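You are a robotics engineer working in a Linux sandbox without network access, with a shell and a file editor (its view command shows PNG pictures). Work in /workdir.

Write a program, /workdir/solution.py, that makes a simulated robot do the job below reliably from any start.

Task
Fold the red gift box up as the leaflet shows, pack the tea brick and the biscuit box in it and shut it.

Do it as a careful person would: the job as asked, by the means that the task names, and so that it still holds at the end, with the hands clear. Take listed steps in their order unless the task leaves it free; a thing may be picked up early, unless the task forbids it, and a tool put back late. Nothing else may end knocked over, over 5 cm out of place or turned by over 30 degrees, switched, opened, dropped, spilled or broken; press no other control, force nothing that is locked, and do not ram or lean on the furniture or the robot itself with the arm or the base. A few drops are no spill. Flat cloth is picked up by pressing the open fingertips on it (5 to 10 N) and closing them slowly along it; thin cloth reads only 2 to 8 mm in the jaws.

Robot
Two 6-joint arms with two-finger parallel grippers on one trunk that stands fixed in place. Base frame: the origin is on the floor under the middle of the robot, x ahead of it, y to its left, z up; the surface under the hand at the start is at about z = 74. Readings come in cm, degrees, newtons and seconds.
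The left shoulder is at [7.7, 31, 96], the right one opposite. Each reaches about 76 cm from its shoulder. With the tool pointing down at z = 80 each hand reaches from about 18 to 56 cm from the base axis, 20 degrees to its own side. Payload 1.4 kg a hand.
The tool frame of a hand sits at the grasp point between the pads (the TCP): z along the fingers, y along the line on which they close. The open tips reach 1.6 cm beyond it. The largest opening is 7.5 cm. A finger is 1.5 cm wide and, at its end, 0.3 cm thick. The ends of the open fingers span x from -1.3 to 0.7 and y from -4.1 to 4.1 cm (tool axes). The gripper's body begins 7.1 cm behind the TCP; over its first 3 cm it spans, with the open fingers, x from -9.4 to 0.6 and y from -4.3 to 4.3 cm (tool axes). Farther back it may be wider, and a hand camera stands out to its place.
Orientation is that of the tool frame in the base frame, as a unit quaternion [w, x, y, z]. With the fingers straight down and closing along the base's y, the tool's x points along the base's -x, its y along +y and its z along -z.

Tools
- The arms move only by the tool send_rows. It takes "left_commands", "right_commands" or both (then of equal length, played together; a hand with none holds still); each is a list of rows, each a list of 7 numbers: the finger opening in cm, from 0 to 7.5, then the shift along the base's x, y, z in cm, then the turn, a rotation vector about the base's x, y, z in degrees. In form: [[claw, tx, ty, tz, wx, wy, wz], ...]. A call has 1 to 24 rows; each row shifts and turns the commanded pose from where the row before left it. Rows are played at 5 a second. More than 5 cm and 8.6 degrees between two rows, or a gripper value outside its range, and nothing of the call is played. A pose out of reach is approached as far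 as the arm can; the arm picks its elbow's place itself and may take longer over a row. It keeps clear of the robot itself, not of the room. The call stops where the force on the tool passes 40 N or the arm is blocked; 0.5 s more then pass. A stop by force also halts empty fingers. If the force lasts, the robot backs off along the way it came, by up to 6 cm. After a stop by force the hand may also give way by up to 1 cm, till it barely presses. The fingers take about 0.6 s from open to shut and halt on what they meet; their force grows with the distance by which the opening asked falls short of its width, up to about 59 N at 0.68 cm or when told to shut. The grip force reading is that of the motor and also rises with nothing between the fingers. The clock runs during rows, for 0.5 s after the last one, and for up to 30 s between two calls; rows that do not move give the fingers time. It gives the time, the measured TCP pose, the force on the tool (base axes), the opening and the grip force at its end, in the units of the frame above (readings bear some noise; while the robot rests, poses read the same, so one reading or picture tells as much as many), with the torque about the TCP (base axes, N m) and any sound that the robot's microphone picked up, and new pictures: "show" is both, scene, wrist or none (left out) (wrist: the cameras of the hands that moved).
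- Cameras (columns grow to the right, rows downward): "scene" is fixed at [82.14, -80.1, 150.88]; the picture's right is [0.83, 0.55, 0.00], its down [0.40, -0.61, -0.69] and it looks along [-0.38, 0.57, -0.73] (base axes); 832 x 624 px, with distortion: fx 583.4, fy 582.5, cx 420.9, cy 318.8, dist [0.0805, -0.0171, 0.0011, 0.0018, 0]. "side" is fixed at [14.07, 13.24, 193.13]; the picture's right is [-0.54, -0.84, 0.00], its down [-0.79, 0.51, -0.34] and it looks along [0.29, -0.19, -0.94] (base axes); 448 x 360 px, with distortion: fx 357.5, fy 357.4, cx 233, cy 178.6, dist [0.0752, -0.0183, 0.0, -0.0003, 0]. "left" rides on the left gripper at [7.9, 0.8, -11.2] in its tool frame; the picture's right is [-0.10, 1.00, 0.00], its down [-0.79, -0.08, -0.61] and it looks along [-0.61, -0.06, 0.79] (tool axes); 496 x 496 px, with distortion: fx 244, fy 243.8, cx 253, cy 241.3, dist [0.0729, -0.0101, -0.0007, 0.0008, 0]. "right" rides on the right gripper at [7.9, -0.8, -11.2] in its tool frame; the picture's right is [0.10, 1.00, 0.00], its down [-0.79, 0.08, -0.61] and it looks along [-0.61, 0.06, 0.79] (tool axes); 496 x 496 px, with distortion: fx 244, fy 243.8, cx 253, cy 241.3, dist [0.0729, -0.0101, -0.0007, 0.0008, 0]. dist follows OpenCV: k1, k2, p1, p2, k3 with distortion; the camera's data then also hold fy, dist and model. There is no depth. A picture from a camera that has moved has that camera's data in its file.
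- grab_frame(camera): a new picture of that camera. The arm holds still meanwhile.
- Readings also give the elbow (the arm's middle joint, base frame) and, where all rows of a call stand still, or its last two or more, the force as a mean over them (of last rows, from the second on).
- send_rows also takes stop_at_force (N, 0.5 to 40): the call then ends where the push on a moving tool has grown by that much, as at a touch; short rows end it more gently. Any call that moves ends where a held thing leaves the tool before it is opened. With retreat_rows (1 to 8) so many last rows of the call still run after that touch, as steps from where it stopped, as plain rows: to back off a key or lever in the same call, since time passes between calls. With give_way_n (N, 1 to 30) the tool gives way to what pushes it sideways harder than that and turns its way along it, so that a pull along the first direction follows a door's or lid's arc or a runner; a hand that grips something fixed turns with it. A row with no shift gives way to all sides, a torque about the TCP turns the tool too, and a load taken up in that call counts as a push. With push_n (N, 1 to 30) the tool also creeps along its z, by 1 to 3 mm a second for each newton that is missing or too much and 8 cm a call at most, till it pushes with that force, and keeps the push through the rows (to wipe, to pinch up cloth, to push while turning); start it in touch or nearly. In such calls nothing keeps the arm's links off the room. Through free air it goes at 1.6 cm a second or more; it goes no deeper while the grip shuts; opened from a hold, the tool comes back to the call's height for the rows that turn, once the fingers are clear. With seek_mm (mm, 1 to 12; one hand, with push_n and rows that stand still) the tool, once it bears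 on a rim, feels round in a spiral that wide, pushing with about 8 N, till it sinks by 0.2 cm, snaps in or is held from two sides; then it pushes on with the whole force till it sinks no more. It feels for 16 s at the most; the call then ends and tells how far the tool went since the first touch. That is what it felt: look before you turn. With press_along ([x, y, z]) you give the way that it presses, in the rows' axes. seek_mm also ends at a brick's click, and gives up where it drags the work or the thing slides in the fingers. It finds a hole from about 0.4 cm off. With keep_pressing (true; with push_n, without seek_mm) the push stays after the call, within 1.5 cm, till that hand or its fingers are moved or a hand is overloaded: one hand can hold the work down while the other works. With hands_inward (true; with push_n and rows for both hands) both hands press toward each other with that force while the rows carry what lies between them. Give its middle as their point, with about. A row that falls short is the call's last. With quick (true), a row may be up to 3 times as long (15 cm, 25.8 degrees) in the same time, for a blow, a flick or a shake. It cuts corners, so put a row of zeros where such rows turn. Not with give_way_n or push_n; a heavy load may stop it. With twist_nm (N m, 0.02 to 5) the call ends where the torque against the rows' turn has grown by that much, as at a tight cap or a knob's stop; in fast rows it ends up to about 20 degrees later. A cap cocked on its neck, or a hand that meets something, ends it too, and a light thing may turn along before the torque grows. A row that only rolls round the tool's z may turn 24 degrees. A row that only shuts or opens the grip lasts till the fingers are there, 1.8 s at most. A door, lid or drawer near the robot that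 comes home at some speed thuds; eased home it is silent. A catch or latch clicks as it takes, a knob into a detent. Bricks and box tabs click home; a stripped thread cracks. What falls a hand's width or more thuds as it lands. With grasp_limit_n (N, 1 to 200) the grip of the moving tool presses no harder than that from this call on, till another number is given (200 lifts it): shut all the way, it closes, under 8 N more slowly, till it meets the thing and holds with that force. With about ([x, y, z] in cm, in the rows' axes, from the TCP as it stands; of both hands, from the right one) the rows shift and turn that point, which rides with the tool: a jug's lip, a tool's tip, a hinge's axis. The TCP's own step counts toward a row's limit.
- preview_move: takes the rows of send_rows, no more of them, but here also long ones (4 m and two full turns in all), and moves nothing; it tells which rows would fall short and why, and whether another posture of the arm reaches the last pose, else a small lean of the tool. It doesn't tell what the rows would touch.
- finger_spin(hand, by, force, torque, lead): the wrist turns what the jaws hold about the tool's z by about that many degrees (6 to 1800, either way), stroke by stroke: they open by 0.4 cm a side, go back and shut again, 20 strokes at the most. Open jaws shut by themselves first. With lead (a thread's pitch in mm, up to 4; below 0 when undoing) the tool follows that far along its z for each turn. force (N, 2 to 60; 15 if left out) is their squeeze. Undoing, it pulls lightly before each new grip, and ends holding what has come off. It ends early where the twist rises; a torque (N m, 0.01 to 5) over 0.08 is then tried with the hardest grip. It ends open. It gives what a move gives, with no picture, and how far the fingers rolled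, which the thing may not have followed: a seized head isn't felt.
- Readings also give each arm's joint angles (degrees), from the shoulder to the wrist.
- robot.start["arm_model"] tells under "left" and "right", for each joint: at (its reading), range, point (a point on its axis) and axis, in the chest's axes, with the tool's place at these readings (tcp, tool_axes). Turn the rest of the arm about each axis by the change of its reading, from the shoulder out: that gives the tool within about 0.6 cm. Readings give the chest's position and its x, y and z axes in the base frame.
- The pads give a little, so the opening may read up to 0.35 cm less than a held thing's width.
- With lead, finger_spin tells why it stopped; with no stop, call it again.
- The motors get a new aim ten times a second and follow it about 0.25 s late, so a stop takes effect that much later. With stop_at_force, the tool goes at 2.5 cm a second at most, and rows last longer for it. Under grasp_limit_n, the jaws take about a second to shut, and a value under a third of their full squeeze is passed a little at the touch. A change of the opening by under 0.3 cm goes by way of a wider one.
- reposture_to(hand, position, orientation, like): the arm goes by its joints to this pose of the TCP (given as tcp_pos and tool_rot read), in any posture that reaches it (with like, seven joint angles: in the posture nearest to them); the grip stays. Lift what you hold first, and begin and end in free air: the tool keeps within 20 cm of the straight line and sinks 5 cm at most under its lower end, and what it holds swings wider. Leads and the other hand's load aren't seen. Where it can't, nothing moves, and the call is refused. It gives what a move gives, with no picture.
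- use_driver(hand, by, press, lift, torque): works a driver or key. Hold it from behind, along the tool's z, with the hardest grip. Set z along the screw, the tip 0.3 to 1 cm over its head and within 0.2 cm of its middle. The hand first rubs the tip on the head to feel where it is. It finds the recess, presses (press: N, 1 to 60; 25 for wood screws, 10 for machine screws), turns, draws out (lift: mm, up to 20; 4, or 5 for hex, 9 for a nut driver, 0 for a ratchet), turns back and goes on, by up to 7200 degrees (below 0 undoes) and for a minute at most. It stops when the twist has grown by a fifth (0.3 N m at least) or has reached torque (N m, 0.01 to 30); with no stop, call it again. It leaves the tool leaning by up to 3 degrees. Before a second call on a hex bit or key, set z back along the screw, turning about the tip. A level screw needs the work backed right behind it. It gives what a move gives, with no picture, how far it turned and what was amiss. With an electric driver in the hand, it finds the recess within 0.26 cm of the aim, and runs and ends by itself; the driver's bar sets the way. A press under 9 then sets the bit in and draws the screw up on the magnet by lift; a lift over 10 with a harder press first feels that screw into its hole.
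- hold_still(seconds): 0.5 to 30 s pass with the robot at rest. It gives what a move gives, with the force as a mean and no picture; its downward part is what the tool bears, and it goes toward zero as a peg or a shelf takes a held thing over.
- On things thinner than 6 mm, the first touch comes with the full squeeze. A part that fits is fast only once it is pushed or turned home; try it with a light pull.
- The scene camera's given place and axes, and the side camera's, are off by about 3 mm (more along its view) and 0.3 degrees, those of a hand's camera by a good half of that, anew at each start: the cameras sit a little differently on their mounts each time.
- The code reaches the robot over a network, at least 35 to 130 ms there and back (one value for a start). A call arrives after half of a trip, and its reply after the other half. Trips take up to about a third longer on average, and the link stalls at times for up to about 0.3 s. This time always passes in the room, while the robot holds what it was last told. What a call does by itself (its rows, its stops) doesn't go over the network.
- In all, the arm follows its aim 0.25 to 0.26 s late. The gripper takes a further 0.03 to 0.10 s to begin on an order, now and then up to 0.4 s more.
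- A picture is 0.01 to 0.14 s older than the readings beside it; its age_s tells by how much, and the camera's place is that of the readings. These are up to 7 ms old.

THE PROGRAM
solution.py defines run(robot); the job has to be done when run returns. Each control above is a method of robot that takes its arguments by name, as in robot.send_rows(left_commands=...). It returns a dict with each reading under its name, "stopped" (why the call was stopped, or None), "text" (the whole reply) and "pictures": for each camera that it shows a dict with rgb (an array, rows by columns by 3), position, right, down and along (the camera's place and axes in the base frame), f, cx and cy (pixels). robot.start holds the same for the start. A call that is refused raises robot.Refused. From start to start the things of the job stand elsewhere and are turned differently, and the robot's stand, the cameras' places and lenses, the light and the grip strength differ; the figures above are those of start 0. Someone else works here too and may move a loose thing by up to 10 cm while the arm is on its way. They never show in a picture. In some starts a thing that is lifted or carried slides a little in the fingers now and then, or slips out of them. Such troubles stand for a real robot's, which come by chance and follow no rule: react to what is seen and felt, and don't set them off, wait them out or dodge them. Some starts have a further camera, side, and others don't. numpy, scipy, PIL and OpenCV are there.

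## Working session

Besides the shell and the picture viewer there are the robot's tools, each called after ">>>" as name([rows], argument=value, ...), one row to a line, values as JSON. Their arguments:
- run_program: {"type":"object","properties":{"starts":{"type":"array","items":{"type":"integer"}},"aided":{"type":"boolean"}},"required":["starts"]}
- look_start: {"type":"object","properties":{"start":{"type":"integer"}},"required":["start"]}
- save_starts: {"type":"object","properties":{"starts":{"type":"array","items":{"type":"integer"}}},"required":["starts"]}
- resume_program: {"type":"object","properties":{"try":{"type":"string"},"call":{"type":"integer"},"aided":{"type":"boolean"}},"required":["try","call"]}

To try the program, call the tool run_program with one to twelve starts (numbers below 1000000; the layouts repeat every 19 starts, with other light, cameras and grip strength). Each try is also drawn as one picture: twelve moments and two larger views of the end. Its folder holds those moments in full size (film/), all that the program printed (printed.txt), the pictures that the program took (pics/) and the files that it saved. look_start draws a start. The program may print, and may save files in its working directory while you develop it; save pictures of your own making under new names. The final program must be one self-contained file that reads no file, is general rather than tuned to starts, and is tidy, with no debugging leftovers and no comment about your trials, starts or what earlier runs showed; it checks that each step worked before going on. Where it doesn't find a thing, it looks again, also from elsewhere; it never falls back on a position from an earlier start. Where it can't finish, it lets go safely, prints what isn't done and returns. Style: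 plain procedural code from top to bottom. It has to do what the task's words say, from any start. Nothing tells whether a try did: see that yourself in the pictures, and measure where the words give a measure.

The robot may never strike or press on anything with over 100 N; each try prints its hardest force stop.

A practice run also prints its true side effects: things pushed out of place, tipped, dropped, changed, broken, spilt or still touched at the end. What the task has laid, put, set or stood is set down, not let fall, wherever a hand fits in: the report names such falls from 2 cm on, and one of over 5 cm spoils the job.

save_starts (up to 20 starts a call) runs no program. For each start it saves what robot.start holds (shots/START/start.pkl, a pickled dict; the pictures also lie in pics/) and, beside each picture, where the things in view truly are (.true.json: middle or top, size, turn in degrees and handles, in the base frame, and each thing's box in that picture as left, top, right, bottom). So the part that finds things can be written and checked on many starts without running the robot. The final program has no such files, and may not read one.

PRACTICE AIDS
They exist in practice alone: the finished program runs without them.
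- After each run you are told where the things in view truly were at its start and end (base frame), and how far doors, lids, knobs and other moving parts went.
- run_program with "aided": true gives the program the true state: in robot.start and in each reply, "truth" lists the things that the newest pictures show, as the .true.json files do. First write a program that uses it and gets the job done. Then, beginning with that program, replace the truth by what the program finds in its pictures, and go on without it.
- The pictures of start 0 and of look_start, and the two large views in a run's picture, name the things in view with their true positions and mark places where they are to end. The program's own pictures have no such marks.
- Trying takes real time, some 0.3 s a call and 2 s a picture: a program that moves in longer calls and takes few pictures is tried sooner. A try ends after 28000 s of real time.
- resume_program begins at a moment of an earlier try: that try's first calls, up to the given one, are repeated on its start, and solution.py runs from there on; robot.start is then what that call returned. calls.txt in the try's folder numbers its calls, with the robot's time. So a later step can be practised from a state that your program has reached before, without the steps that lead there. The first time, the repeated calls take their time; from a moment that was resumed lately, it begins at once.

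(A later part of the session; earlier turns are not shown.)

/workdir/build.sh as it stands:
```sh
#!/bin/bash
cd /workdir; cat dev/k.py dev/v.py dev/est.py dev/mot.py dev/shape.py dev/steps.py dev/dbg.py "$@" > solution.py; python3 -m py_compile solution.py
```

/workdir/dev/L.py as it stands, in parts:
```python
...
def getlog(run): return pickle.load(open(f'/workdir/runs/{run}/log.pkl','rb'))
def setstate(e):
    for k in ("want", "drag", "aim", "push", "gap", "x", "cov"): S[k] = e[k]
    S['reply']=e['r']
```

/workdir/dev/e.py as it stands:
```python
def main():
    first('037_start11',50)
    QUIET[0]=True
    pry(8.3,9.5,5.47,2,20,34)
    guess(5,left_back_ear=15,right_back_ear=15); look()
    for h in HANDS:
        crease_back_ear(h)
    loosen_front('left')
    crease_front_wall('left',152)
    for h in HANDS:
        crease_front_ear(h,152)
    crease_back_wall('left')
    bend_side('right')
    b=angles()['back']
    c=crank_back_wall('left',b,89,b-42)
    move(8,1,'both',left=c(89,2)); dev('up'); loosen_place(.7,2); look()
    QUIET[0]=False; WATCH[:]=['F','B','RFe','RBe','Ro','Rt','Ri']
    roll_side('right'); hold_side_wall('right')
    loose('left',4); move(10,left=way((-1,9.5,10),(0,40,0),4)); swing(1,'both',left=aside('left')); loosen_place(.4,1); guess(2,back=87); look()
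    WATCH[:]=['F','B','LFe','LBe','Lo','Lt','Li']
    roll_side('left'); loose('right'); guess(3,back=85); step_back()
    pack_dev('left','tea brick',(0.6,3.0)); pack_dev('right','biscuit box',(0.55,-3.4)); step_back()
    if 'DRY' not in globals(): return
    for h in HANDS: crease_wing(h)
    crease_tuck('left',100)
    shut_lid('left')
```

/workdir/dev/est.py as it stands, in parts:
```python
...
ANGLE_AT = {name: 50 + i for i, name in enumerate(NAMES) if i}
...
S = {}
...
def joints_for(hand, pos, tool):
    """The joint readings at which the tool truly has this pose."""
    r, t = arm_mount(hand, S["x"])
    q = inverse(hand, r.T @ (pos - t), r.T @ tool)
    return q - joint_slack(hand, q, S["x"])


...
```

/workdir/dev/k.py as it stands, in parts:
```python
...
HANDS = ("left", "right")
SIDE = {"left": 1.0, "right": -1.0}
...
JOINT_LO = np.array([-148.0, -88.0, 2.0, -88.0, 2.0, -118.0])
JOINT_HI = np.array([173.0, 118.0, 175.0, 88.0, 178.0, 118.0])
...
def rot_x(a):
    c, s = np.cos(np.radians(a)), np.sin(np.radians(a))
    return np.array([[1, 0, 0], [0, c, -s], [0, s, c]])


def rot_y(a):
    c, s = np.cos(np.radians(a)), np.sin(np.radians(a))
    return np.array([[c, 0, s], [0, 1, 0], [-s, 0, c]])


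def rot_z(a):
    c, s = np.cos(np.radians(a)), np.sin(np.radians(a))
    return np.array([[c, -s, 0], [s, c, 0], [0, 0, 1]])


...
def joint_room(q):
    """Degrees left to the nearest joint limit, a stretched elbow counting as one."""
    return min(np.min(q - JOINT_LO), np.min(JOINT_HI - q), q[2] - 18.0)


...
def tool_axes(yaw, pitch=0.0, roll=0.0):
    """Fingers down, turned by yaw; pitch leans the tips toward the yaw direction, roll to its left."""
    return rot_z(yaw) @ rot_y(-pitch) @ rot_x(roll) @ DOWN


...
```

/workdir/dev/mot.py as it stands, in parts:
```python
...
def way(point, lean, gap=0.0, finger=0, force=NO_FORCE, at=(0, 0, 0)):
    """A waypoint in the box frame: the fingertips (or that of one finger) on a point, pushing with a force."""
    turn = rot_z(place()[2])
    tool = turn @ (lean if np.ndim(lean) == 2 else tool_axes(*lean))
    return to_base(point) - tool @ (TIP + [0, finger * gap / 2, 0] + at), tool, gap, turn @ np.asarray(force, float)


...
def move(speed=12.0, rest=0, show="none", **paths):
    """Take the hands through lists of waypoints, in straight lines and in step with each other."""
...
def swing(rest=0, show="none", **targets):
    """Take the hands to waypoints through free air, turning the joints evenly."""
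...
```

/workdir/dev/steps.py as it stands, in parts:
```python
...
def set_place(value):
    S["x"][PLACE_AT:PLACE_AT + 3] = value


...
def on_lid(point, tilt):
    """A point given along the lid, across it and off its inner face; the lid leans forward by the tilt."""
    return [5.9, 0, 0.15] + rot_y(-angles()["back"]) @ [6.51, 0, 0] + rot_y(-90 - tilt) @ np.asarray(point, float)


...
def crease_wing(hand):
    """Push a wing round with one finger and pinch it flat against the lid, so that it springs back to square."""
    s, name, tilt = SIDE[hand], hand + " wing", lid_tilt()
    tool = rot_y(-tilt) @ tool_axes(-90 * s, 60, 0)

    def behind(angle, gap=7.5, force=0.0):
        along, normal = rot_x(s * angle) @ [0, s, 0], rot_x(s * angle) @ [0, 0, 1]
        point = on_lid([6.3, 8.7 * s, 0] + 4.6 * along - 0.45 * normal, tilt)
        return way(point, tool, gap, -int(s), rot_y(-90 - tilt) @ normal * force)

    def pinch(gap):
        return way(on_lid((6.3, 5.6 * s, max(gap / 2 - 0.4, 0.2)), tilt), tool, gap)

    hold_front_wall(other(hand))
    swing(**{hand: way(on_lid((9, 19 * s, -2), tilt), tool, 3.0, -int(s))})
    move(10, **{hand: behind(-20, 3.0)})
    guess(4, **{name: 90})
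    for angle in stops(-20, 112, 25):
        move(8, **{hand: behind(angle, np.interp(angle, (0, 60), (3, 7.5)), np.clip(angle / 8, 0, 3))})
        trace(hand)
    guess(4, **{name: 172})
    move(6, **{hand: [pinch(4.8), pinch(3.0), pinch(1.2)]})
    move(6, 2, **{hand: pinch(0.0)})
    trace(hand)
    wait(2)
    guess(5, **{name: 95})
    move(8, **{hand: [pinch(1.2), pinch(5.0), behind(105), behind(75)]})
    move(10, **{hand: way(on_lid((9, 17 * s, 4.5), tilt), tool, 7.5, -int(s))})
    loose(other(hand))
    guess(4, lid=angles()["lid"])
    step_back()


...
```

```bash
cd /workdir && cat dev/k.py dev/v.py dev/est.py
```

```text
import re

import numpy as np
import cv2
from scipy.spatial.transform import Rotation as Rot

HANDS = ("left", "right")
SIDE = {"left": 1.0, "right": -1.0}
TABLE_Z = 74.0

# ---------------------------------------------------------------- arm kinematics
JOINT_LO = np.array([-148.0, -88.0, 2.0, -88.0, 2.0, -118.0])
JOINT_HI = np.array([173.0, 118.0, 175.0, 88.0, 178.0, 118.0])
UPPER, FORE_X, FORE_Z, WRIST = 26.4, 24.5, 6.0, 7.4
TCP_FROM_WRIST = np.array([4.4, 0.0, 16.63])
DOWN = np.diag([-1.0, 1.0, -1.0])


def rot_x(a):
    c, s = np.cos(np.radians(a)), np.sin(np.radians(a))
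    return np.array([[1, 0, 0], [0, c, -s], [0, s, c]])


def rot_y(a):
    c, s = np.cos(np.radians(a)), np.sin(np.radians(a))
    return np.array([[c, 0, s], [0, 1, 0], [-s, 0, c]])


def rot_z(a):
    c, s = np.cos(np.radians(a)), np.sin(np.radians(a))
    return np.array([[c, -s, 0], [s, c, 0], [0, 0, 1]])


def arm_chain(hand, q):
    """Points on the six joint axes, the axes, and the tool's place and axes."""
    s = SIDE[hand]
    base = np.array([6.0, 30.0 * s, 96.0])
    r1 = rot_z(-s * q[0])
    shoulder = base + r1[:, 0] * 2.0
    r2 = r1 @ rot_y(q[1])
    elbow = shoulder + r2[:, 2] * UPPER
    r3 = r2 @ rot_y(q[2] - 90)
    pitch = elbow + r3 @ [FORE_X, 0, FORE_Z]
    r4 = r3 @ rot_y(q[3] - 90)
    wrist = pitch - r4[:, 2] * WRIST
    r5 = r4 @ rot_x(s * (q[4] - 90))
    tool = r5 @ rot_z(s * q[5]) @ DOWN
    points = np.array([base, shoulder, elbow, pitch, wrist, wrist])
    axes = np.array([[0, 0, -s], r1[:, 1], r1[:, 1], r1[:, 1], s * r4[:, 0], s * r5[:, 2]])
    return points, axes, wrist + tool @ TCP_FROM_WRIST, tool


def forward(hand, q):
    return arm_chain(hand, q)[2:]


def inverse(hand, pos, tool):
    """Elbow-up joint angles for a tool pose; the elbow straightens where it is too far."""
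    s = SIDE[hand]
    w = pos - tool @ TCP_FROM_WRIST - [6.0, 30.0 * s, 96.0]
    swing = np.degrees(np.arctan2(w[1], w[0]))
    m = rot_z(-swing) @ tool @ DOWN
    lean = np.degrees(np.arctan2(m[0, 2], m[2, 2]))
    yaw = -np.degrees(np.arcsin(np.clip(m[1, 2], -1, 1)))
    roll = np.degrees(np.arctan2(m[1, 0], m[1, 1]))
    x = np.hypot(w[0], w[1]) - 2.0 + WRIST * np.sin(np.radians(lean))
    z = w[2] + WRIST * np.cos(np.radians(lean))
    fore, d = np.hypot(FORE_X, FORE_Z), np.hypot(x, z)
    bend = np.degrees(np.arccos(np.clip((d * d - UPPER ** 2 - fore ** 2) / (2 * UPPER * fore), -1, 1)))
    lift = np.degrees(np.arctan2(x, z) - np.arctan2(fore * np.sin(np.radians(bend)), UPPER + fore * np.cos(np.radians(bend))))
    elbow = bend + np.degrees(np.arctan2(FORE_Z, FORE_X))
    return np.array([-s * swing, lift, elbow, lean + 180 - lift - elbow, 90 + s * yaw, s * roll])


def joint_room(q):
    """Degrees left to the nearest joint limit, a stretched elbow counting as one."""
    return min(np.min(q - JOINT_LO), np.min(JOINT_HI - q), q[2] - 18.0)


def read_joints(reply, hand):
    return np.delete(np.array(reply[hand + "_joint angles"], float), 2)


def read_pose(reply, hand):
    w, x, y, z = reply[hand + "_tool_rot"]
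    return np.array(reply[hand + "_tcp_pos"], float), Rot.from_quat([x, y, z, w]).as_matrix()


def tool_axes(yaw, pitch=0.0, roll=0.0):
    """Fingers down, turned by yaw; pitch leans the tips toward the yaw direction, roll to its left."""
    return rot_z(yaw) @ rot_y(-pitch) @ rot_x(roll) @ DOWN


def turn_between(a, b):
    return Rot.from_matrix(b @ a.T).as_rotvec(degrees=True)

# ---------------------------------------------------------------- the blank
# Box frame: origin under the middle of the floor, x toward the lid, y to the left.
CARD = 0.3


def mirrored(half):
    return half + [(x, -y) for x, y in reversed(half)]


def blank_panels():
    """name: (parent, point on the crease, its axis, outline when flat)"""
    notch = [(-12.38, -1.12), (-11.59, -0.79), (-11.26, 0.0), (-11.59, 0.79), (-12.38, 1.12)]
    panels = {
        "floor": (None, None, None, mirrored([(-5.9, 9.83), (5.9, 9.83)])),
        "front": ("floor", (-5.9, 0), (0, 1), mirrored([(-12.38, 9.5), (-5.9, 9.5)]) + notch),
        "back": ("floor", (5.9, 0), (0, -1), mirrored([(5.9, 9.5), (12.41, 9.5)])),
        "lid": ("back", (12.41, 0), (0, -1), mirrored([(12.41, 8.7), (23.85, 8.7)])),
        "tuck": ("lid", (23.85, 0), (0, -1),
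                 mirrored([(23.85, 8.25), (27.8, 8.25), (28.8, 7.98), (29.53, 7.25), (29.8, 6.25)])),
    }
    ear = [(6.25, 9.5), (6.25, 14.55), (6.65, 14.97), (10.7, 14.97), (12.1, 12.15), (12.1, 9.5)]
    wing = [(12.55, 8.7), (13.0, 9.97), (13.8, 11.27), (15.5, 12.92), (17.75, 14.3), (21.3, 14.3), (23.3, 8.7)]
    for hand, s in SIDE.items():
        for name, parent, y, outline in (
                ("front ear", "front", 9.5, [(-x, y) for x, y in ear]),
                ("back ear", "back", 9.5, ear),
                ("outer", "floor", 9.83, [(-6.04, 9.83), (-6.04, 16.35), (6.04, 16.35), (6.04, 9.83)]),
                ("top", hand + " outer", 16.32, [(-5.6, 16.32), (-5.6, 17.01), (5.6, 17.01), (5.6, 16.32)]),
                ("inner", hand + " top", 17.01, [(-5.6, 17.01), (-5.35, 23.35), (5.35, 23.35), (5.6, 17.01)]),
                ("wing", "lid", 8.7, wing)):
            panels[hand + " " + name] = (parent, (0, s * y), (s, 0), [(x, s * y) for x, y in outline])
    return panels


PANELS = blank_panels()
NAMES = list(PANELS)


def panel_frames(place, angles):
    """For each panel the turn and shift that take its flat points to the base frame."""
    frames = {"floor": (rot_z(place[2]), np.array([place[0], place[1], TABLE_Z + CARD / 2]))}
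    for name, (parent, pivot, axis, _) in PANELS.items():
        if parent:
            a = angles.get(name, 0.0)
            turn = rot_x(a * axis[0]) if axis[0] else rot_y(a * axis[1])
            p = np.array([pivot[0], pivot[1], 0.0])
            r, t = frames[parent]
            frames[name] = (r @ turn, t + r @ (p - turn @ p))
    return frames


def outline_samples(step=0.5):
    """Points along every panel's rim on both faces: panel, point, direction, outward direction."""
    rows = []
    for i, name in enumerate(NAMES):
        poly = np.array(PANELS[name][3], float)
        ahead = np.roll(poly, -1, 0)
        sense = np.sign(np.sum(poly[:, 0] * ahead[:, 1] - poly[:, 1] * ahead[:, 0]))
        for a, b in zip(poly, ahead):
            length = np.linalg.norm(b - a)
            d = (b - a) / length
            n = max(1, int(round(length / step)))
            for k in range(n):
                for z in (-CARD / 2, CARD / 2):
                    rows.append([i, *(a + d * length * (k + 0.5) / n), z, *d, 0, sense * d[1], -sense * d[0], 0])
    rows = np.array(rows)
    return rows[:, 0].astype(int), rows[:, 1:4], rows[:, 4:7], rows[:, 7:10]


RIM_PANEL, RIM_POINT, RIM_ALONG, RIM_OUT = outline_samples()


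def carried(frames, panel, points, shift=True):
    r = np.array([frames[n][0] for n in NAMES])[panel]
    out = np.einsum("nij,nj->ni", r, points)
    return out + np.array([frames[n][1] for n in NAMES])[panel] if shift else out


# ---------------------------------------------------------------- pictures
def make_view(pic):
    """A picture without lens distortion, with its colour measures and its camera."""
    k = np.array([[pic["f"], 0, pic["cx"]], [0, pic.get("fy", pic["f"]), pic["cy"]], [0, 0, 1.0]])
    rgb = cv2.undistort(np.ascontiguousarray(pic["rgb"]), k, np.array(pic.get("dist", np.zeros(5)), float))
    c = cv2.GaussianBlur(rgb.astype(np.float32), (0, 0), 0.7) + 2.0
    r, g, b = c[..., 0], c[..., 1], c[..., 2]
    red, warm, light = (r - g) / (r + g), (g - b) / (g + b), c.max(2)
    card = (red > 0.35) & (light > 45)
    seen = card.sum() > 300
    return {"k": k, "rgb": rgb, "red": red, "warm": warm, "light": light,
            "level": np.median(red[card]) - 0.16 if seen else 0.29,
            "warm level": np.median(warm[card]) + 0.035 if seen else 0.135, "dark level": 45.0,
            "pos": np.array(pic["position"], float),
            "axes": Rot.from_matrix(np.array([pic["right"], pic["down"], pic["along"]], float).T).as_matrix()}


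def to_pixels(k, pos, axes, points):
    c = (points - pos) @ axes
    z = np.maximum(c[..., 2], 1e-3)
    return np.stack([k[0, 0] * c[..., 0] / z + k[0, 2], k[1, 1] * c[..., 1] / z + k[1, 2]], -1), c[..., 2]


def sample(image, uv):
    uv = uv.astype(np.float32)
    if uv.ndim == 2:
        return sample(image, uv[:, None])[:, 0]
    return cv2.remap(image, uv[..., 0], uv[..., 1], cv2.INTER_LINEAR, borderMode=cv2.BORDER_CONSTANT)


def clip_near(points, pos, axes, near=1.5):
    depth = (points - pos) @ axes[:, 2] - near
    if depth.min() > 0:
        return points
    out = []
    for i in range(len(points)):
        if (depth[i - 1] > 0) != (depth[i] > 0):
            out.append(points[i - 1] + (points[i] - points[i - 1]) * depth[i - 1] / (depth[i - 1] - depth[i]))
        if depth[i] > 0:
            out.append(points[i])
    return np.array(out)


def box_mask(view, pos, axes, frames):
    mask = np.zeros(view["red"].shape, np.uint8)
    for name in NAMES:
        r, t = frames[name]
        flat = np.array(PANELS[name][3], float) @ r[:, :2].T + t
        for z in (-CARD / 2, 0.0, CARD / 2):
            poly = clip_near(flat + z * r[:, 2], pos, axes)
            if len(poly) > 2:
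                uv = to_pixels(view["k"], pos, axes, poly)[0]
                cv2.fillPoly(mask, [np.round(uv * 8).astype(np.int32)], 255, cv2.LINE_8, 3)
    return mask


def silhouette(view, pos, axes, frames):
    """The rim points that lie on the box's outline in a view, their pixels and outward normals."""
    world = carried(frames, RIM_PANEL, RIM_POINT)
    uv, depth = to_pixels(view["k"], pos, axes, world)
    d = to_pixels(view["k"], pos, axes, world + 0.1 * carried(frames, RIM_PANEL, RIM_ALONG, False))[0] - uv
    normal = np.stack([d[:, 1], -d[:, 0]], 1) / (np.linalg.norm(d, axis=1, keepdims=True) + 1e-9)
    inward = to_pixels(view["k"], pos, axes, world - 0.5 * carried(frames, RIM_PANEL, RIM_OUT, False))[0] - uv
    normal *= np.where(np.sum(normal * inward, 1) > 0, -1.0, 1.0)[:, None]
    twin = np.arange(len(uv)) ^ 1
    h, w = view["red"].shape
    keep = (depth > 3) & (np.sum((uv - uv[twin]) * normal, 1) > 0)
    keep &= (uv[:, 0] > 4) & (uv[:, 0] < w - 5) & (uv[:, 1] > 4) & (uv[:, 1] < h - 5)
    index = np.nonzero(keep)[0]
    if len(index):
        mask = box_mask(view, pos, axes, frames)
        free = (sample(mask, uv[index] + 2.2 * normal[index]) < 64) & (sample(mask, uv[index] + 5 * normal[index]) < 64)
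        index = index[free]
    return index, uv[index], normal[index]


def find_edges(view, uv, normal, reach):
    """How far along each normal red card gives way to table; nan where it does not."""
    t = np.arange(-reach - 3, reach + 4, dtype=np.float32)
    line = uv[:, None] + normal[:, None] * t[None, :, None]
    red, warm, light = (sample(view[key], line) for key in ("red", "warm", "light"))
    inside, outside = red[:, :-7], red[:, 7:]
    level = view["level"]
    ok = (red[:, 3:-4] >= level) & (red[:, 4:-3] < level) & (inside > level + 0.03) & (outside < level - 0.03)
    ok &= (warm[:, 7:] > view["warm level"]) & (light[:, 7:] > view["dark level"])
    a, b = red[:, 3:-4], red[:, 4:-3]
    where = t[3:-4] + (a - level) / np.maximum(a - b, 1e-6)
    cost = np.where(ok, np.abs(where), np.inf)
    best = np.argmin(cost, 1)
    rows = np.arange(len(uv))
    return np.where(np.isfinite(cost[rows, best]), where[rows, best], np.nan)

# ---------------------------------------------------------------- what is known, and how well
# One state vector holds the errors of both arms (joint offsets, mount of the arm, mount of its
# camera), those of the fixed cameras, the box's place and the angle of every crease.
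ARM_AT = {"left": 0, "right": 18}
CAMERA_AT = {"scene": 36, "side": 42}
PLACE_AT = 48
ANGLE_AT = {name: 50 + i for i, name in enumerate(NAMES) if i}
STATE_SIZE = 50 + len(NAMES)
RAD = np.pi / 180
S = {}


def descends(name, root):
    return name == root or (PANELS[name][0] is not None and descends(PANELS[name][0], root))


RIDES_ON = np.array([[descends(name, root) for root in NAMES[1:]] for name in NAMES], float)


def begin(robot):
    arm = [0.7, 0.7, 0.7, 2.8, 2.8, 2.8, 1.2, 0.9, 0.5, 0.3, 0.4, 0.3, 0.17, 0.12, 0.17, 0.2, 0.25, 0.15]
    fixed = [0.4, 0.4, 0.4, 0.3, 0.3, 0.3]
    S.clear()
    S.update(robot=robot, reply=robot.start, load=None, x=np.zeros(STATE_SIZE),
             cov=np.diag(np.array(arm * 2 + fixed * 2 + [2.0, 2.0, 3.0] + [0.05] * (len(NAMES) - 1)) ** 2),
             aim={h: read_pose(robot.start, h) for h in HANDS},
             want={h: read_joints(robot.start, h) for h in HANDS},
             drag={h: np.zeros(6) for h in HANDS},
             push={h: np.zeros(3) for h in HANDS},
             extra={h: np.zeros(3) for h in HANDS},
             gap={h: 7.5 for h in HANDS})


def place():
    return S["x"][PLACE_AT:PLACE_AT + 3]


def angles(x=None):
    x = S["x"] if x is None else x
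    return {name: x[i] for name, i in ANGLE_AT.items()}


def expect(index, value, spread):
    """Forget what was known of one figure of the state and put a guess in its place."""
    S["x"][index] = value
    S["cov"][index, :] = S["cov"][:, index] = 0.0
    S["cov"][index, index] = spread ** 2


def loosen_place(cm, degrees):
    for i, spread in enumerate((cm, cm, degrees)):
        S["cov"][PLACE_AT + i, PLACE_AT + i] += spread ** 2


def turned(rotvec):
    return Rot.from_rotvec(np.asarray(rotvec) * RAD).as_matrix()


def joint_slack(hand, q, x):
    """True joint angles less the read ones: offsets, and sag and play under the arm's weight."""
    points, axes, _, tool = arm_chain(hand, q)
    masses = ((1, (points[1] + points[2]) / 2, 1.3), (2, (points[2] + points[3]) / 2, 1.0),
              (3, (points[3] + points[4]) / 2, 0.45), (5, points[4] + tool @ [0.6, 0, 4.8], 1.1))
    load = np.zeros(6)
    for last, centre, kg in masses:
        arm = centre - points[:last + 1]
        load[:last + 1] += (arm[:, 0] * axes[:last + 1, 1] - arm[:, 1] * axes[:last + 1, 0]) * kg * 0.0981
    slack = np.array([0, 0.05, 0, 0.3, 0.3, 0.3]) * load + np.array([0, 0, 0, 0.13, 0.13, 0.13]) * np.tanh(load / 0.1)
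    slack[0] = -0.15 * S["drag"][hand][0]
    return x[ARM_AT[hand]:ARM_AT[hand] + 6] + slack


def arm_mount(hand, x):
    i = ARM_AT[hand]
    r = turned(x[i + 9:i + 12] + [0, -0.7, 0])
    foot = np.array([6.0, 30.0 * SIDE[hand], 96.0])
    return r, foot - r @ foot + x[i + 6:i + 9]


def true_chain(hand, q, x):
    points, axes, pos, tool = arm_chain(hand, q + joint_slack(hand, q, x))
    r, t = arm_mount(hand, x)
    return points @ r.T + t, axes @ r.T, r @ pos + t, r @ tool


def joints_for(hand, pos, tool):
    """The joint readings at which the tool truly has this pose."""
    r, t = arm_mount(hand, S["x"])
    q = inverse(hand, r.T @ (pos - t), r.T @ tool)
    return q - joint_slack(hand, q, S["x"])


def hand_pose(hand):
    """Where the tool truly is now."""
    return true_chain(hand, inverse(hand, *read_pose(S["reply"], hand)), S["x"])[2:]


def screws(points, axes):
    """Twists (per degree) of turns about axes through points, one to a column."""
    return np.vstack([np.cross(points, axes).T, np.asarray(axes).T]) * RAD


def shifts(axes):
    return np.vstack([np.asarray(axes).T, np.zeros((3, len(axes)))])


def view_pose(view, x, wobble):
    """A camera's true place and axes, and how they move with the state and with its own wobble."""
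    name = view["name"]
    moves = np.zeros((6, STATE_SIZE))
    if name in HANDS:
        i = ARM_AT[name]
        points, axes, tcp, tool = true_chain(name, view["q"], x)
        pos = tcp + tool @ (view["mount pos"] + x[i + 12:i + 15])
        frame = tool @ turned(x[i + 15:i + 18]) @ view["mount axes"]
        moves[:, i:i + 18] = np.hstack([screws(points, axes), shifts(np.eye(3)), screws([points[0]] * 3, np.eye(3)),
                                        shifts(tool.T), screws([pos] * 3, tool.T)])
    else:
        i = CAMERA_AT[name]
        pos, frame = view["pos"] + x[i:i + 3], turned(x[i + 3:i + 6]) @ view["axes"]
        moves[:, i:i + 6] = np.hstack([shifts(np.eye(3)), screws([pos] * 3, np.eye(3))])
    own = np.hstack([shifts(np.eye(3)), screws([pos] * 3, np.eye(3))])
    return pos + wobble[:3], turned(wobble[3:]) @ frame, moves, own


def views_of(reply):
    views = []
    for name, pic in reply["pictures"].items():
        view = make_view(pic)
        view["name"] = name
        view["wobble"] = np.array([0.06] * 3 + [0.13] * 3) if name in HANDS else np.full(6, 0.01)
        if name in HANDS:
            pos, tool = read_pose(reply, name)
            view.update({"q": inverse(name, pos, tool), "mount pos": tool.T @ (view["pos"] - pos),
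                         "mount axes": tool.T @ view["axes"]})
        views.append(view)
    return views


def edge_terms(view, x, wobble, cov, least, most):
    """Offsets between the box's outline and the picture's edges, and their derivatives."""
    pos, axes, moves, own = view_pose(view, x, wobble)
    frames = panel_frames(x[PLACE_AT:PLACE_AT + 3], angles(x))
    index, uv, normal = silhouette(view, pos, axes, frames)
    if len(index) < 4:
        return None
    panel = RIM_PANEL[index]
    world = carried(frames, panel, RIM_POINT[index])
    c = (world - pos) @ axes
    g = np.stack([normal[:, 0], normal[:, 1], -np.sum(normal * c[:, :2], 1) / c[:, 2]], 1)
    g = (g * view["k"][0, 0] / c[:, 2:]) @ axes.T
    wrench = np.hstack([g, np.cross(world, g)])
    jac = -wrench @ moves
    jac[:, PLACE_AT:PLACE_AT + 3] = wrench @ np.hstack([shifts(np.eye(3)[:2]), screws([frames["floor"][1]], [[0, 0, 1]])])
    pivots = [frames[n][0] @ [*PANELS[n][1], 0] + frames[n][1] for n in NAMES[1:]]
    creases = [frames[n][0] @ [*PANELS[n][2], 0] for n in NAMES[1:]]
    jac[:, PLACE_AT + 3:] = (wrench @ screws(pivots, creases)) * RIDES_ON[panel]
    doubt = np.sqrt(np.sum((jac @ cov) * jac, 1))
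    reach = np.clip(3 * doubt + 2, least, most)
    offset = find_edges(view, uv, normal, int(np.ceil(reach.max())))
    ok = np.abs(np.nan_to_num(offset, nan=1e3)) <= reach
    return offset[ok], jac[ok], -wrench[ok] @ own, reach[ok], panel[ok], len(index)


def fit_views(views, steps=(60, 45, 30, 20, 12, 8, 5, 3, 3)):
    """Bring the state into line with the outline of the box in these views. Returns the share of it found."""
    n = STATE_SIZE
    size = n + 6 * len(views)
    prior = np.zeros((size, size))
    prior[:n, :n] = np.linalg.inv(S["cov"])
    prior[n:, n:] = np.diag(np.concatenate([v["wobble"] for v in views]) ** -2.0)
    start = np.r_[S["x"], np.zeros(size - n)]
    x = start.copy()
    for most in steps:
        info, pull, found, sought = prior.copy(), prior @ (start - x), 0, 0
        for k, view in enumerate(views):
            own = slice(n + 6 * k, n + 6 * k + 6)
            terms = edge_terms(view, x[:n], x[own], S["cov"], 3, most)
            if terms:
                offset, jac, jac_own, reach, panel, count = terms
                full = np.zeros((len(offset), size))
                full[:, :n], full[:, own] = jac, jac_own
                scale = np.maximum(reach / 4, 0.7)
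                weight = 0.15 / (scale ** 2 + offset ** 2)
                info += full.T @ (full * weight[:, None])
                pull += full.T @ (weight * offset)
                found, sought = found + np.sum(np.abs(offset) < 1.5), sought + count
        x += np.linalg.solve(info, pull)
    S["x"], S["cov"] = x[:n], np.linalg.inv(info)[:n, :n]
    for k, view in enumerate(views):
        view["true pos"], view["true axes"] = view_pose(view, S["x"], x[n + 6 * k:n + 6 * k + 6])[:2]
    return found / max(sought, 1)
```

```bash
cd /workdir && cat dev/dry.py dev/shape.py dev/L.py dev/q.py; ls runs | tail -5; du -sh runs
```

```text
# kinematic dry run of solution.py: python3 dev/dry.py [start]
import cv2,sys,pickle,numpy as np,os,json,glob,io,contextlib
sys.path.insert(0,'/workdir/dev'); import common
os.makedirs('/tmp/dry',exist_ok=True); os.chdir('/tmp/dry')
G={'__name__':'sol'}; exec(compile(open('/workdir/solution.py').read(),'solution.py','exec'),G)
st=int(sys.argv[1]) if len(sys.argv)>1 else 18
S=G['S']; HANDS=G['HANDS']
names=['upper']*len(G['UPPER_ARM'])+['fore']*len(G['FOREARM'])+['wrist']*len(G['WRIST_BALLS'])+['grip']*len(G['GRIPPER'])+['finger']*200
class Mock:
    class Refused(Exception): pass
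    def __init__(s):
        s.start=common.load(st); s.start['truth']=list(common.truth(st).values()); s.n=0; s.cmd=None
    def hold_still(s,seconds):
        r=dict(S['reply']); r['time_s']+=seconds; return r
    def send_rows(s,show='none',**k):
        rows={h:np.array(k.get(h+'_commands',[])) for h in HANDS}; n=max(len(v) for v in rows.values())
        if s.cmd is None: s.cmd=AIM0
        for i in range(n):
            B=[]
            for h in HANDS:
                p,t=s.cmd[h]
                if len(rows[h]): s.cmd[h]=p,t=p+rows[h][i,1:4],G['turned'](rows[h][i,4:])@t
                q=G['inverse'](h,p,t); B.append(G['arm_balls'](h,q,rows[h][i,0] if len(rows[h]) else S['gap'][h]))
                if G['joint_room'](q)<-1.5: W['CMDLIM',SRC[0]]=(-9,h,np.round(q))
            d=np.linalg.norm(B[0][:,None,:3]-B[1][None,:,:3],axis=2)-B[0][:,None,3]-B[1][None,:,3]
            u,v=np.unravel_index(d.argmin(),d.shape)
            if d.min()<2.0: W['CMD',SRC[0]]=min(W.get(('CMD',SRC[0]),(99,)),(round(d.min(),1),names[u],names[v],i))
        s.n+=1; r=dict(S['reply']); r['pictures']={}; r['stopped']=None
        for h in HANDS:
            q=S['want'][h]; p,t=G['forward'](h,q); x,y,z,w=G['Rot'].from_matrix(t).as_quat()
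            r[h+'_tcp_pos']=p; r[h+'_tool_rot']=[w,x,y,z]; r[h+'_joint angles']=np.insert(q,2,0); r[h+'_finger_gap']=S['gap'][h]
        r['time_s']+=0.6+0.2*len(k.get('left_commands',k.get('right_commands')))
        return r
play0=G['play']; W={}; SRC=['']; AIM0={}
def play(tracks,*a,**k):
    n=len(next(iter(tracks.values()))); worst=(99,); low=(99,); beam=(99,)
    for i in range(n):
        B=[]
        for h in HANDS:
            q,g=tracks[h][i][:2] if h in tracks else (S['want'][h],S['gap'][h])
            b=G['arm_balls'](h,q+G['joint_slack'](h,q,S['x']),g); R,t=G['arm_mount'](h,S['x']); b[:,:3]=b[:,:3]@R.T+t; B.append(b)
            z=b[:,2]-b[:,3]-74; j=z.argmin(); nf=names.index('finger')
            j=z[:nf].argmin(); low=min(low,(round(z[j],1),h,names[j],i))
            w=names.index('wrist'); d=np.hypot(np.maximum(b[w:,0]-16,0),np.maximum(b[w:,2]-84,0))-b[w:,3]; beam=min(beam,(round(d.min(),1),h,names[w+d.argmin()],i))
        d=np.linalg.norm(B[0][:,None,:3]-B[1][None,:,:3],axis=2)-B[0][:,None,3]-B[1][None,:,3]
        u,v=np.unravel_index(d.argmin(),d.shape); worst=min(worst,(round(d.min(),1),names[u],names[v],i))
    cards={}
    fr=G['panel_frames'](G['place'](),G['angles']())
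    for h in tracks:
      for q,g,_ in tracks[h][::-3][:3]:
        b=true_balls(h,q,g); tcp,tool=G['true_chain'](h,q,S['x'])[2:]; far=np.nonzero(((b[:,:3]-tcp)@tool[:,2]<-1.5))[0]
        for nm,(R,t) in fr.items():
            loc=(b[far,:3]-t)@R; poly=np.array(G['PANELS'][nm][3],np.float32)
            for j in np.nonzero(abs(loc[:,2])<b[far,3]+1.5)[0]:
                o=max(0,-cv2.pointPolygonTest(poly,(float(loc[j,0]),float(loc[j,1])),True)); d=np.hypot(o,loc[j,2])-b[far[j],3]-.15
                if names[far[j]]=='finger' and nm.startswith(h) and any(w in nm for w in ('ear','outer','top','inner')): continue
                cards[nm]=min(cards.get(nm,(99,)),(round(d,1),h,names[far[j]],nm,round(G['angles']().get(nm,0))))
    card=min(cards.values(),default=(99,))
    line=sys._getframe(2).f_lineno; src=open('/workdir/solution.py').read().split('\n')[line-1].strip()[:70]
    SRC[0]=src
    if not AIM0: AIM0.update(S['aim'])
    for tag,v,lim in (('ARMS',worst,2.5),('TABLE',low,1.0),('BEAM',beam,3.0),('CARD',card,0.8)):
        if v[0]<lim: W[tag,src]=min(W.get((tag,src),(99,)),(*v,'of',n))
    return play0(tracks,*a,**k)
G['play']=play
HOLD=[]; press0=G['press']; play1=play
def press(hand,point,lean,force,*a,**k):
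    press0(hand,point,lean,force,*a,**k); HOLD.append(dict(hand=hand,point=point,lean=lean,force=force,q=S['want'][hand].copy(),x=S['x'].copy(),B=[],fr=[G['panel_frames'](G['place'](),G['angles']())]))
def play2(tracks,*a,**k):
    if HOLD and np.allclose(HOLD[-1]['q'],S['want'][HOLD[-1]['hand']]) and HOLD[-1]['hand'] not in tracks:
        for h,tr in tracks.items():
            for q,g,f in tr[::-4]: HOLD[-1]['B'].append(true_balls(h,q,g))
        HOLD[-1]['fr'].append(G['panel_frames'](G['place'](),G['angles']()))
    return play1(tracks,*a,**k)
def true_balls(h,q,g):
    b=G['arm_balls'](h,q+G['joint_slack'](h,q,S['x']),g); R,t=G['arm_mount'](h,S['x']); b[:,:3]=b[:,:3]@R.T+t; return b
def card_points(fr):
    out=[]
    for nm,(R,t) in fr.items():
        poly=np.array(G['PANELS'][nm][3],np.float32); lo,hi=poly.min(0),poly.max(0)
        g=[(x,y,0) for x in np.linspace(lo[0],hi[0],int((hi[0]-lo[0])/1)+2) for y in np.linspace(lo[1],hi[1],int((hi[1]-lo[1])/1)+2) if cv2.pointPolygonTest(poly,(float(x),float(y)),True)>-.05]
        p=np.array(g)@R.T+t; out.append(p[p[:,2]>74.6])
    return np.vstack(out)
def search():
    from scipy.spatial import cKDTree
    for H in HOLD:
        S['x']=H['x']; h=H['hand']; B=np.unique(np.round(np.vstack(H['B'])*2)/2,axis=0); trees=[(r,cKDTree(B[B[:,3]==r,:3])) for r in np.unique(B[:,3])]
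        ct=cKDTree(np.vstack([card_points(f) for f in H['fr'][::2]]+[[[0,0,0]]])); res=[]; w=names.index('wrist'); nf=names.index('finger')
        def score(lean):
            wp=G['way']((*H['point'],.5),lean); q=G['joints_for'](h,*wp[:2]); room=G['joint_room'](q)
            if room<5: return None
            b=true_balls(h,q,0); far=(b[:,:3]-wp[0])@wp[1][:,2]<-1.5
            arms=min((t.query(b[:,:3])[0]-r-b[:,3]).min() for r,t in trees); card=(ct.query(b[far,:3])[0]-b[far,3]).min()
            beam=(np.hypot(np.maximum(b[w:,0]-16,0),np.maximum(b[w:,2]-84,0))-b[w:,3]).min(); tab=(b[:nf,2]-b[:nf,3]-74).min()
            tilt=np.degrees(np.arccos(-wp[1][2,2]))
            return (round(min(arms-3,(card-1.2)*1.5,beam-3.2,tab-1.5,2)-tilt/60,2),lean,np.round([arms,card,beam,tab,room],1))
        for yaw in range(-150,151,15):
            for p in range(-30,41,10):
                for r in range(-40,41,10):
                    v=score((yaw,p,r)) if np.hypot(p,r)<46 else None
                    if v: res.append(v)
        res.sort(key=lambda v:-v[0]); print(h,H['point'],'now',score(H['lean']),'\n    best',*res[:2])
if '-h' in sys.argv: G['press']=press; G['play']=play2
G['fit_views']=lambda views,**k:1.0
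G['DRY']=True
m=Mock(); buf=io.StringIO()
with contextlib.redirect_stdout(buf): G['run'](m)
for l in buf.getvalue().split('\n'):
    if 'TROUBLE' in l or '-v' in sys.argv: print(l)
print('dry calls',m.n,'time',round(S['reply']['time_s']))
for (tag,src),v in sorted(W.items(),key=lambda kv:kv[1][0])[:10]: print(tag,*v,'|',src)
if '-h' in sys.argv: search()

# ---------------------------------------------------------------- the arms' bulk, as balls
def balls(a, b, r0, r1=None, step=1.5):
    n = max(1, int(np.ceil(np.linalg.norm(np.subtract(b, a)) / step)))
    return [[*(np.array(a) + np.subtract(b, a) * i / n), r0 + ((r0 if r1 is None else r1) - r0) * i / n] for i in range(n + 1)]


GRIPPER = np.array(balls((-4.4, -4.6, -7.6), (-4.4, 4.6, -7.6), 1.8) + balls((-7.6, -3.2, -7.6), (-7.6, 3.2, -7.6), 1.8)
                   + balls((-1.2, -3.2, -7.6), (-1.2, 3.2, -7.6), 1.8) + balls((-4.4, 0, -10.5), (-4.4, 0, -19), 3.1)
                   + balls((-2, 0, -12), (7.9, 0, -12), 0.8) + [[8.6, 0, -12.0, 1.9], [-8.3, 0, -10.5, 1.8]])
FINGER = np.array(balls((-0.4, 0.1, 1.55), (0.4, 0.1, 1.55), 0.2, step=0.4) + balls((0.3, 0.15, 1.2), (0, 1.2, -4.6), 0.25, 1.3, 0.7)
                  + balls((-0.7, 0.15, 1.2), (-7.8, 1.2, -4.9), 0.25, 1.3, 0.7) + balls((-2, 1.1, -4.2), (-5.5, 1.1, -4.5), 1.2))
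WRIST_BALLS = np.array(balls((0, 0, 0), (0, 0, -4), 3.2) + balls((0, 0, -WRIST), (6.5, 0, -WRIST), 3.6) + balls((0, -1.5, 0), (0, 1.5, 0), 3.5))
FOREARM = np.array(balls((3, -1.3, 5.5), (FORE_X, -1.5, FORE_Z), 2.8, step=2) + balls((3, 1.3, 5.5), (FORE_X, 1.5, FORE_Z), 2.8, step=2)
                   + balls((0, -2, 0), (0, 2, 0), 3.8) + balls((0, 0, 0), (3, 0, 5), 3.8))
UPPER_ARM = np.array(balls((0, 0, 2), (0, 0, UPPER), 3.0, step=2.5))


def hand_balls(pos, tool, gap):
    local = np.vstack([GRIPPER] + [(FINGER + [0, gap / 2, 0, 0]) * [1, s, 1, 1] for s in (1, -1)])
    return np.c_[local[:, :3] @ tool.T + pos, local[:, 3]]


def arm_balls(hand, q, gap=0.0):
    points, axes, pos, tool = arm_chain(hand, q)
    r1 = rot_z(-SIDE[hand] * q[0])
    parts = ((UPPER_ARM, r1 @ rot_y(q[1]), points[1]), (FOREARM, r1 @ rot_y(q[1] + q[2] - 90), points[2]),
             (WRIST_BALLS, r1 @ rot_y(q[1] + q[2] + q[3] - 180), points[3]))
    return np.vstack([np.c_[b[:, :3] @ r.T + t, b[:, 3]] for b, r, t in parts] + [hand_balls(pos, tool, gap)])


def room_between(a, b):
    return np.min(np.linalg.norm(a[:, None, :3] - b[None, :, :3], axis=2) - a[:, None, 3] - b[None, :, 3])
import sys; sys.path.insert(0,'/workdir/dev')
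for f in ('k','v','est','mot','shape','steps','dbg'): exec(open(f'/workdir/dev/{f}.py').read())
from common import load,montage,loadpic
def getlog(run): return pickle.load(open(f'/workdir/runs/{run}/log.pkl','rb'))
def setstate(e):
    for k in ("want", "drag", "aim", "push", "gap", "x", "cov"): S[k] = e[k]
    S['reply']=e['r']
exec(open('/workdir/dev/L.py').read())
L=getlog(sys.argv[1]); e=L[int(sys.argv[2])-1 if len(sys.argv)>2 else -1]; setstate(e)
for h in HANDS: print(h,[np.round(tip_now(h,f),1) for f in (-1,1)],np.round(rot_z(-place()[2])@e['r'][h+'_ft_force']),e['r'][h+'_finger_gap'])
print(tstr())
040_start11
041_start11
042_start11
043_start11
044_start11
570M	runs
```

```bash
cd /workdir && sed -i 's/tool = rot_y(-tilt) @ tool_axes(-90 \* s, 60, 0)/tool = rot_y(-tilt) @ tool_axes(-90 * s, 60, 0)/' dev/steps.py && python3 - <<'E'
import re
p='/workdir/dev/steps.py'; t=open(p).read()
t=t.replace("swing(**{hand: way(on_lid((9, 19 * s, -2), tilt), tool, 3.0, -int(s))})","swing(**{hand: way(on_lid((10, 16.5 * s, -2), tilt), rot_z(12 * s) @ tool, 3.0, -int(s))})")
open(p,'w').write(t)
E
./build.sh dev/e.py && time python3 dev/dry.py 11
```

```text
TROUBLE a pose lies out of the left arm's reach [ -17.   45.   71.   92.   36. -117.]
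dry calls 208 time 513
CARD -0.6 left finger left wing 95 of 7 | move(8, **{hand: [pinch(1.2), pinch(5.0), behind(105), behind(75)]})
CARD -0.5 left finger tuck 0 of 3 | move(6, 2, **{hand: pinch(0.0)})
CARD -0.4 right finger front 87 of 5 | move(10, 3, **{hand: at(3.6, 0)})
CARD -0.4 right finger front 87 of 3 | move(10, **{hand: at(3.6, 0, 14)})
CARD 0.1 left finger tuck 0 of 4 | move(6, **{hand: [pinch(4.8), pinch(3.0), pinch(1.2)]})
CARD 0.4 right grip right front ear 88 of 3 | move(1.5, **{hand: way((*point, 0.5), lean, force=(0, 0, -3))})
CARD 0.4 right grip right front ear 88 of 2 | move(8, **{hand: way((*point, 0.5), lean, force=(0, 0, -force))})
CARD 0.4 right grip right front ear 88 of 7 | move(14, **both(lambda h: [raised(h, 0), raised(h, max(0.0, 9.5 - tip_
CARD 0.6 left finger front 87 of 24 | move(8, **{hand: [held(a, 0) for a in stops(20, depth, 12)]})
real	0m7.409s
user	0m7.433s
sys	0m0.168s
```

```bash
cd /workdir && python3 - <<'E'
p='/workdir/dev/steps.py'; t=open(p).read()
t=t.replace("move(10, **{hand: way(on_lid((9, 17 * s, 4.5), tilt), tool, 7.5, -int(s))})","move(10, **{hand: way(on_lid((8.5, 15 * s, 3.5), tilt), rot_z(12 * s) @ rot_x(10 * s) @ tool, 7.5, -int(s))})")
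open(p,'w').write(t)
E
./build.sh dev/e.py && time python3 dev/dry.py 11
```

```text
TROUBLE a pose lies out of the left arm's reach [ 17.  54.  14. 107.  65. -69.]
dry calls 231 time 548
CARD -0.6 left finger left wing 95 of 7 | move(8, **{hand: [pinch(1.2), pinch(5.0), behind(105), behind(75)]})
CARD -0.5 left finger tuck 0 of 3 | move(6, 2, **{hand: pinch(0.0)})
CARD -0.4 left finger front 87 of 5 | move(10, 3, **{hand: at(3.6, 0)})
CARD -0.4 left finger front 87 of 3 | move(10, **{hand: at(3.6, 0, 14)})
CARD -0.4 left finger front 87 of 6 | move(10, 1, **{hand: [raised(hand, 0), raised(hand, 0, gap)]})
CARD 0.1 left finger tuck 0 of 4 | move(6, **{hand: [pinch(4.8), pinch(3.0), pinch(1.2)]})
CARD 0.4 right grip right front ear 88 of 3 | move(1.5, **{hand: way((*point, 0.5), lean, force=(0, 0, -3))})
CARD 0.4 right grip right front ear 88 of 2 | move(8, **{hand: way((*point, 0.5), lean, force=(0, 0, -force))})
CARD 0.4 right grip right front ear 88 of 7 | move(14, **both(lambda h: [raised(h, 0), raised(h, max(0.0, 9.5 - tip_
CARD 0.6 left finger front 87 of 24 | move(8, **{hand: [held(a, 0) for a in stops(20, depth, 12)]})
real	0m8.305s
user	0m8.382s
sys	0m0.120s
```

```bash
cd /workdir && cat > /tmp/s1.py <<'E'
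exec(open('/workdir/dev/L.py').read())
L=getlog('038_start11'); setstate(L[-1]); set_place((38.5,11.5,0))
for n in ('front',): S['x'][ANGLE_AT[n]]=88
S['x'][ANGLE_AT['back']]=85; S['x'][ANGLE_AT['lid']]=0
res=[]
for hand in HANDS:
  s=SIDE[hand]
  for yaw in (-90,90):
   for pitch in range(-90,91,10):
    for y in (-5,-2,2,5):
      rooms=[]
      for ang in (0,25,50,75,100,115):
        tilt=-5
        point = on_lid([11.44, y, 0] + rot_y(-ang) @ [3, 0, 0], tilt)
        wp=way(point, rot_y(-tilt - ang) @ tool_axes(yaw, pitch, 0))
        rooms.append(joint_room(joints_for(hand,*wp[:2])))
      res.append((round(min(rooms),1),hand,yaw,pitch,y,np.round(rooms)))
res.sort(key=lambda r:-r[0])
seen_=set()
for r in res:
    if r[1:4] in seen_: continue
    seen_.add(r[1:4]); print(r)
    if len(seen_)>14: break
E
python3 /tmp/s1.py
```

```text
(np.float64(9.6), 'right', 90, 90, 5, array([35., 30., 24., 17., 12., 10.]))
(np.float64(1.0), 'right', 90, 80, 5, array([35., 43., 38., 22.,  8.,  1.]))
(np.float64(-4.9), 'right', 90, 70, 5, array([39., 50., 51., 27.,  5., -5.]))
(np.float64(-7.9), 'left', -90, 90, -5, array([ 6.,  7.,  7.,  3., -5., -8.]))
(np.float64(-8.5), 'right', 90, 60, 5, array([38., 59., 62., 33.,  5., -9.]))
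(np.float64(-9.5), 'right', 90, 10, 5, array([-5., -5., 19., 34., 18., -9.]))
(np.float64(-9.7), 'left', 90, -80, -5, array([-10.,  -2.,   8.,  15.,   2.,  -9.]))
(np.float64(-10.0), 'right', 90, 20, 5, array([ -5.,  -5.,  46.,  44.,  14., -10.]))
(np.float64(-10.4), 'right', 90, 50, 5, array([ -5.,  56.,  64.,  39.,   5., -10.]))
(np.float64(-10.6), 'right', 90, 30, 5, array([ -5.,  14.,  62.,  51.,  10., -11.]))
(np.float64(-10.9), 'right', 90, 40, 5, array([ -5.,  41.,  66.,  47.,   7., -11.]))
(np.float64(-12.5), 'right', 90, 0, 5, array([-11.,  -5.,  -5.,  26.,  16., -12.]))
(np.float64(-17.6), 'right', -90, -30, 5, array([-18., -15.,  -7.,   9.,   3., -17.]))
(np.float64(-17.9), 'right', -90, -60, -5, array([-18., -10.,   1.,  15.,  -3., -16.]))
(np.float64(-18.3), 'right', -90, -40, 2, array([-17., -13.,  -3.,  12.,  -1., -18.]))
```

```bash
cd /workdir && cat > /tmp/s1.py <<'E'
exec(open('/workdir/dev/L.py').read())
L=getlog('038_start11'); setstate(L[-1]); set_place((38.5,11.5,0))
S['x'][ANGLE_AT['back']]=85; S['x'][ANGLE_AT['lid']]=0
for hand in HANDS:
  s=SIDE[hand]
  for pitch in (20,35,50,65,80):
    for y in (4*s,0,-5*s):
      if pitch>40 and y*s<=0: continue
      out=[]
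      for ang in (0,25,50,75,90,105):
        tilt=-5
        point = on_lid([11.44, y, 0] + rot_y(-ang) @ [3, 0, 0], tilt)
        wp=way(point, rot_y(-tilt - ang) @ tool_axes(-90*s, pitch, 0))
        q=joints_for(hand,*wp[:2]); r=np.minimum(q-JOINT_LO,JOINT_HI-q); r[2]=min(r[2],q[2]-18)
        out.append('%4.0f(j%d)'%(r.min(),r.argmin()+1))
      print(hand,pitch,y,*out)
E
python3 /tmp/s1.py
```

```text
left 20 4.0    5(j4)   46(j4)   40(j3)   15(j3)  -11(j4)  -50(j4)
left 20 0    4(j4)   46(j4)   45(j3)   20(j3)   -5(j4)  -42(j4)
left 20 -5.0    0(j4)   46(j4)   52(j3)   28(j3)    2(j4)  -33(j4)
left 35 4.0   11(j4)   44(j6)   36(j3)   11(j3)  -15(j4)  -52(j4)
left 35 0   15(j4)   50(j6)   38(j3)   15(j3)  -11(j4)  -46(j4)
left 35 -5.0   17(j4)   57(j4)   43(j3)   21(j3)   -5(j4)  -37(j4)
left 50 4.0   16(j4)   37(j6)   35(j3)   13(j3)  -14(j4)  -47(j4)
left 65 4.0   17(j4)   23(j5)   23(j5)   20(j3)   -7(j4)  -38(j4)
left 80 4.0    4(j4)    4(j6)    2(j6)    4(j5)    3(j5)  -37(j4)
right 20 -4.0   -5(j3)   35(j4)   66(j5)   49(j5)   21(j4)  -11(j4)
right 20 0   -5(j3)   16(j3)   64(j5)   46(j5)   27(j4)   -4(j4)
right 20 5.0   -5(j3)   -5(j3)   46(j3)   44(j5)   36(j4)    5(j4)
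right 35 -4.0   -5(j3)   56(j4)   63(j6)   41(j4)   12(j4)  -14(j4)
right 35 0   -5(j3)   50(j3)   65(j6)   46(j4)   18(j4)   -7(j4)
right 35 5.0   -5(j3)   30(j3)   67(j6)   50(j6)   25(j4)    1(j4)
right 50 -4.0   41(j3)   61(j5)   56(j3)   31(j4)    6(j4)  -15(j4)
right 65 -4.0   35(j5)   46(j5)   51(j3)   22(j4)    4(j4)  -13(j4)
right 80 -4.0   26(j5)   33(j5)   34(j4)   15(j4)    4(j4)   -6(j4)
```

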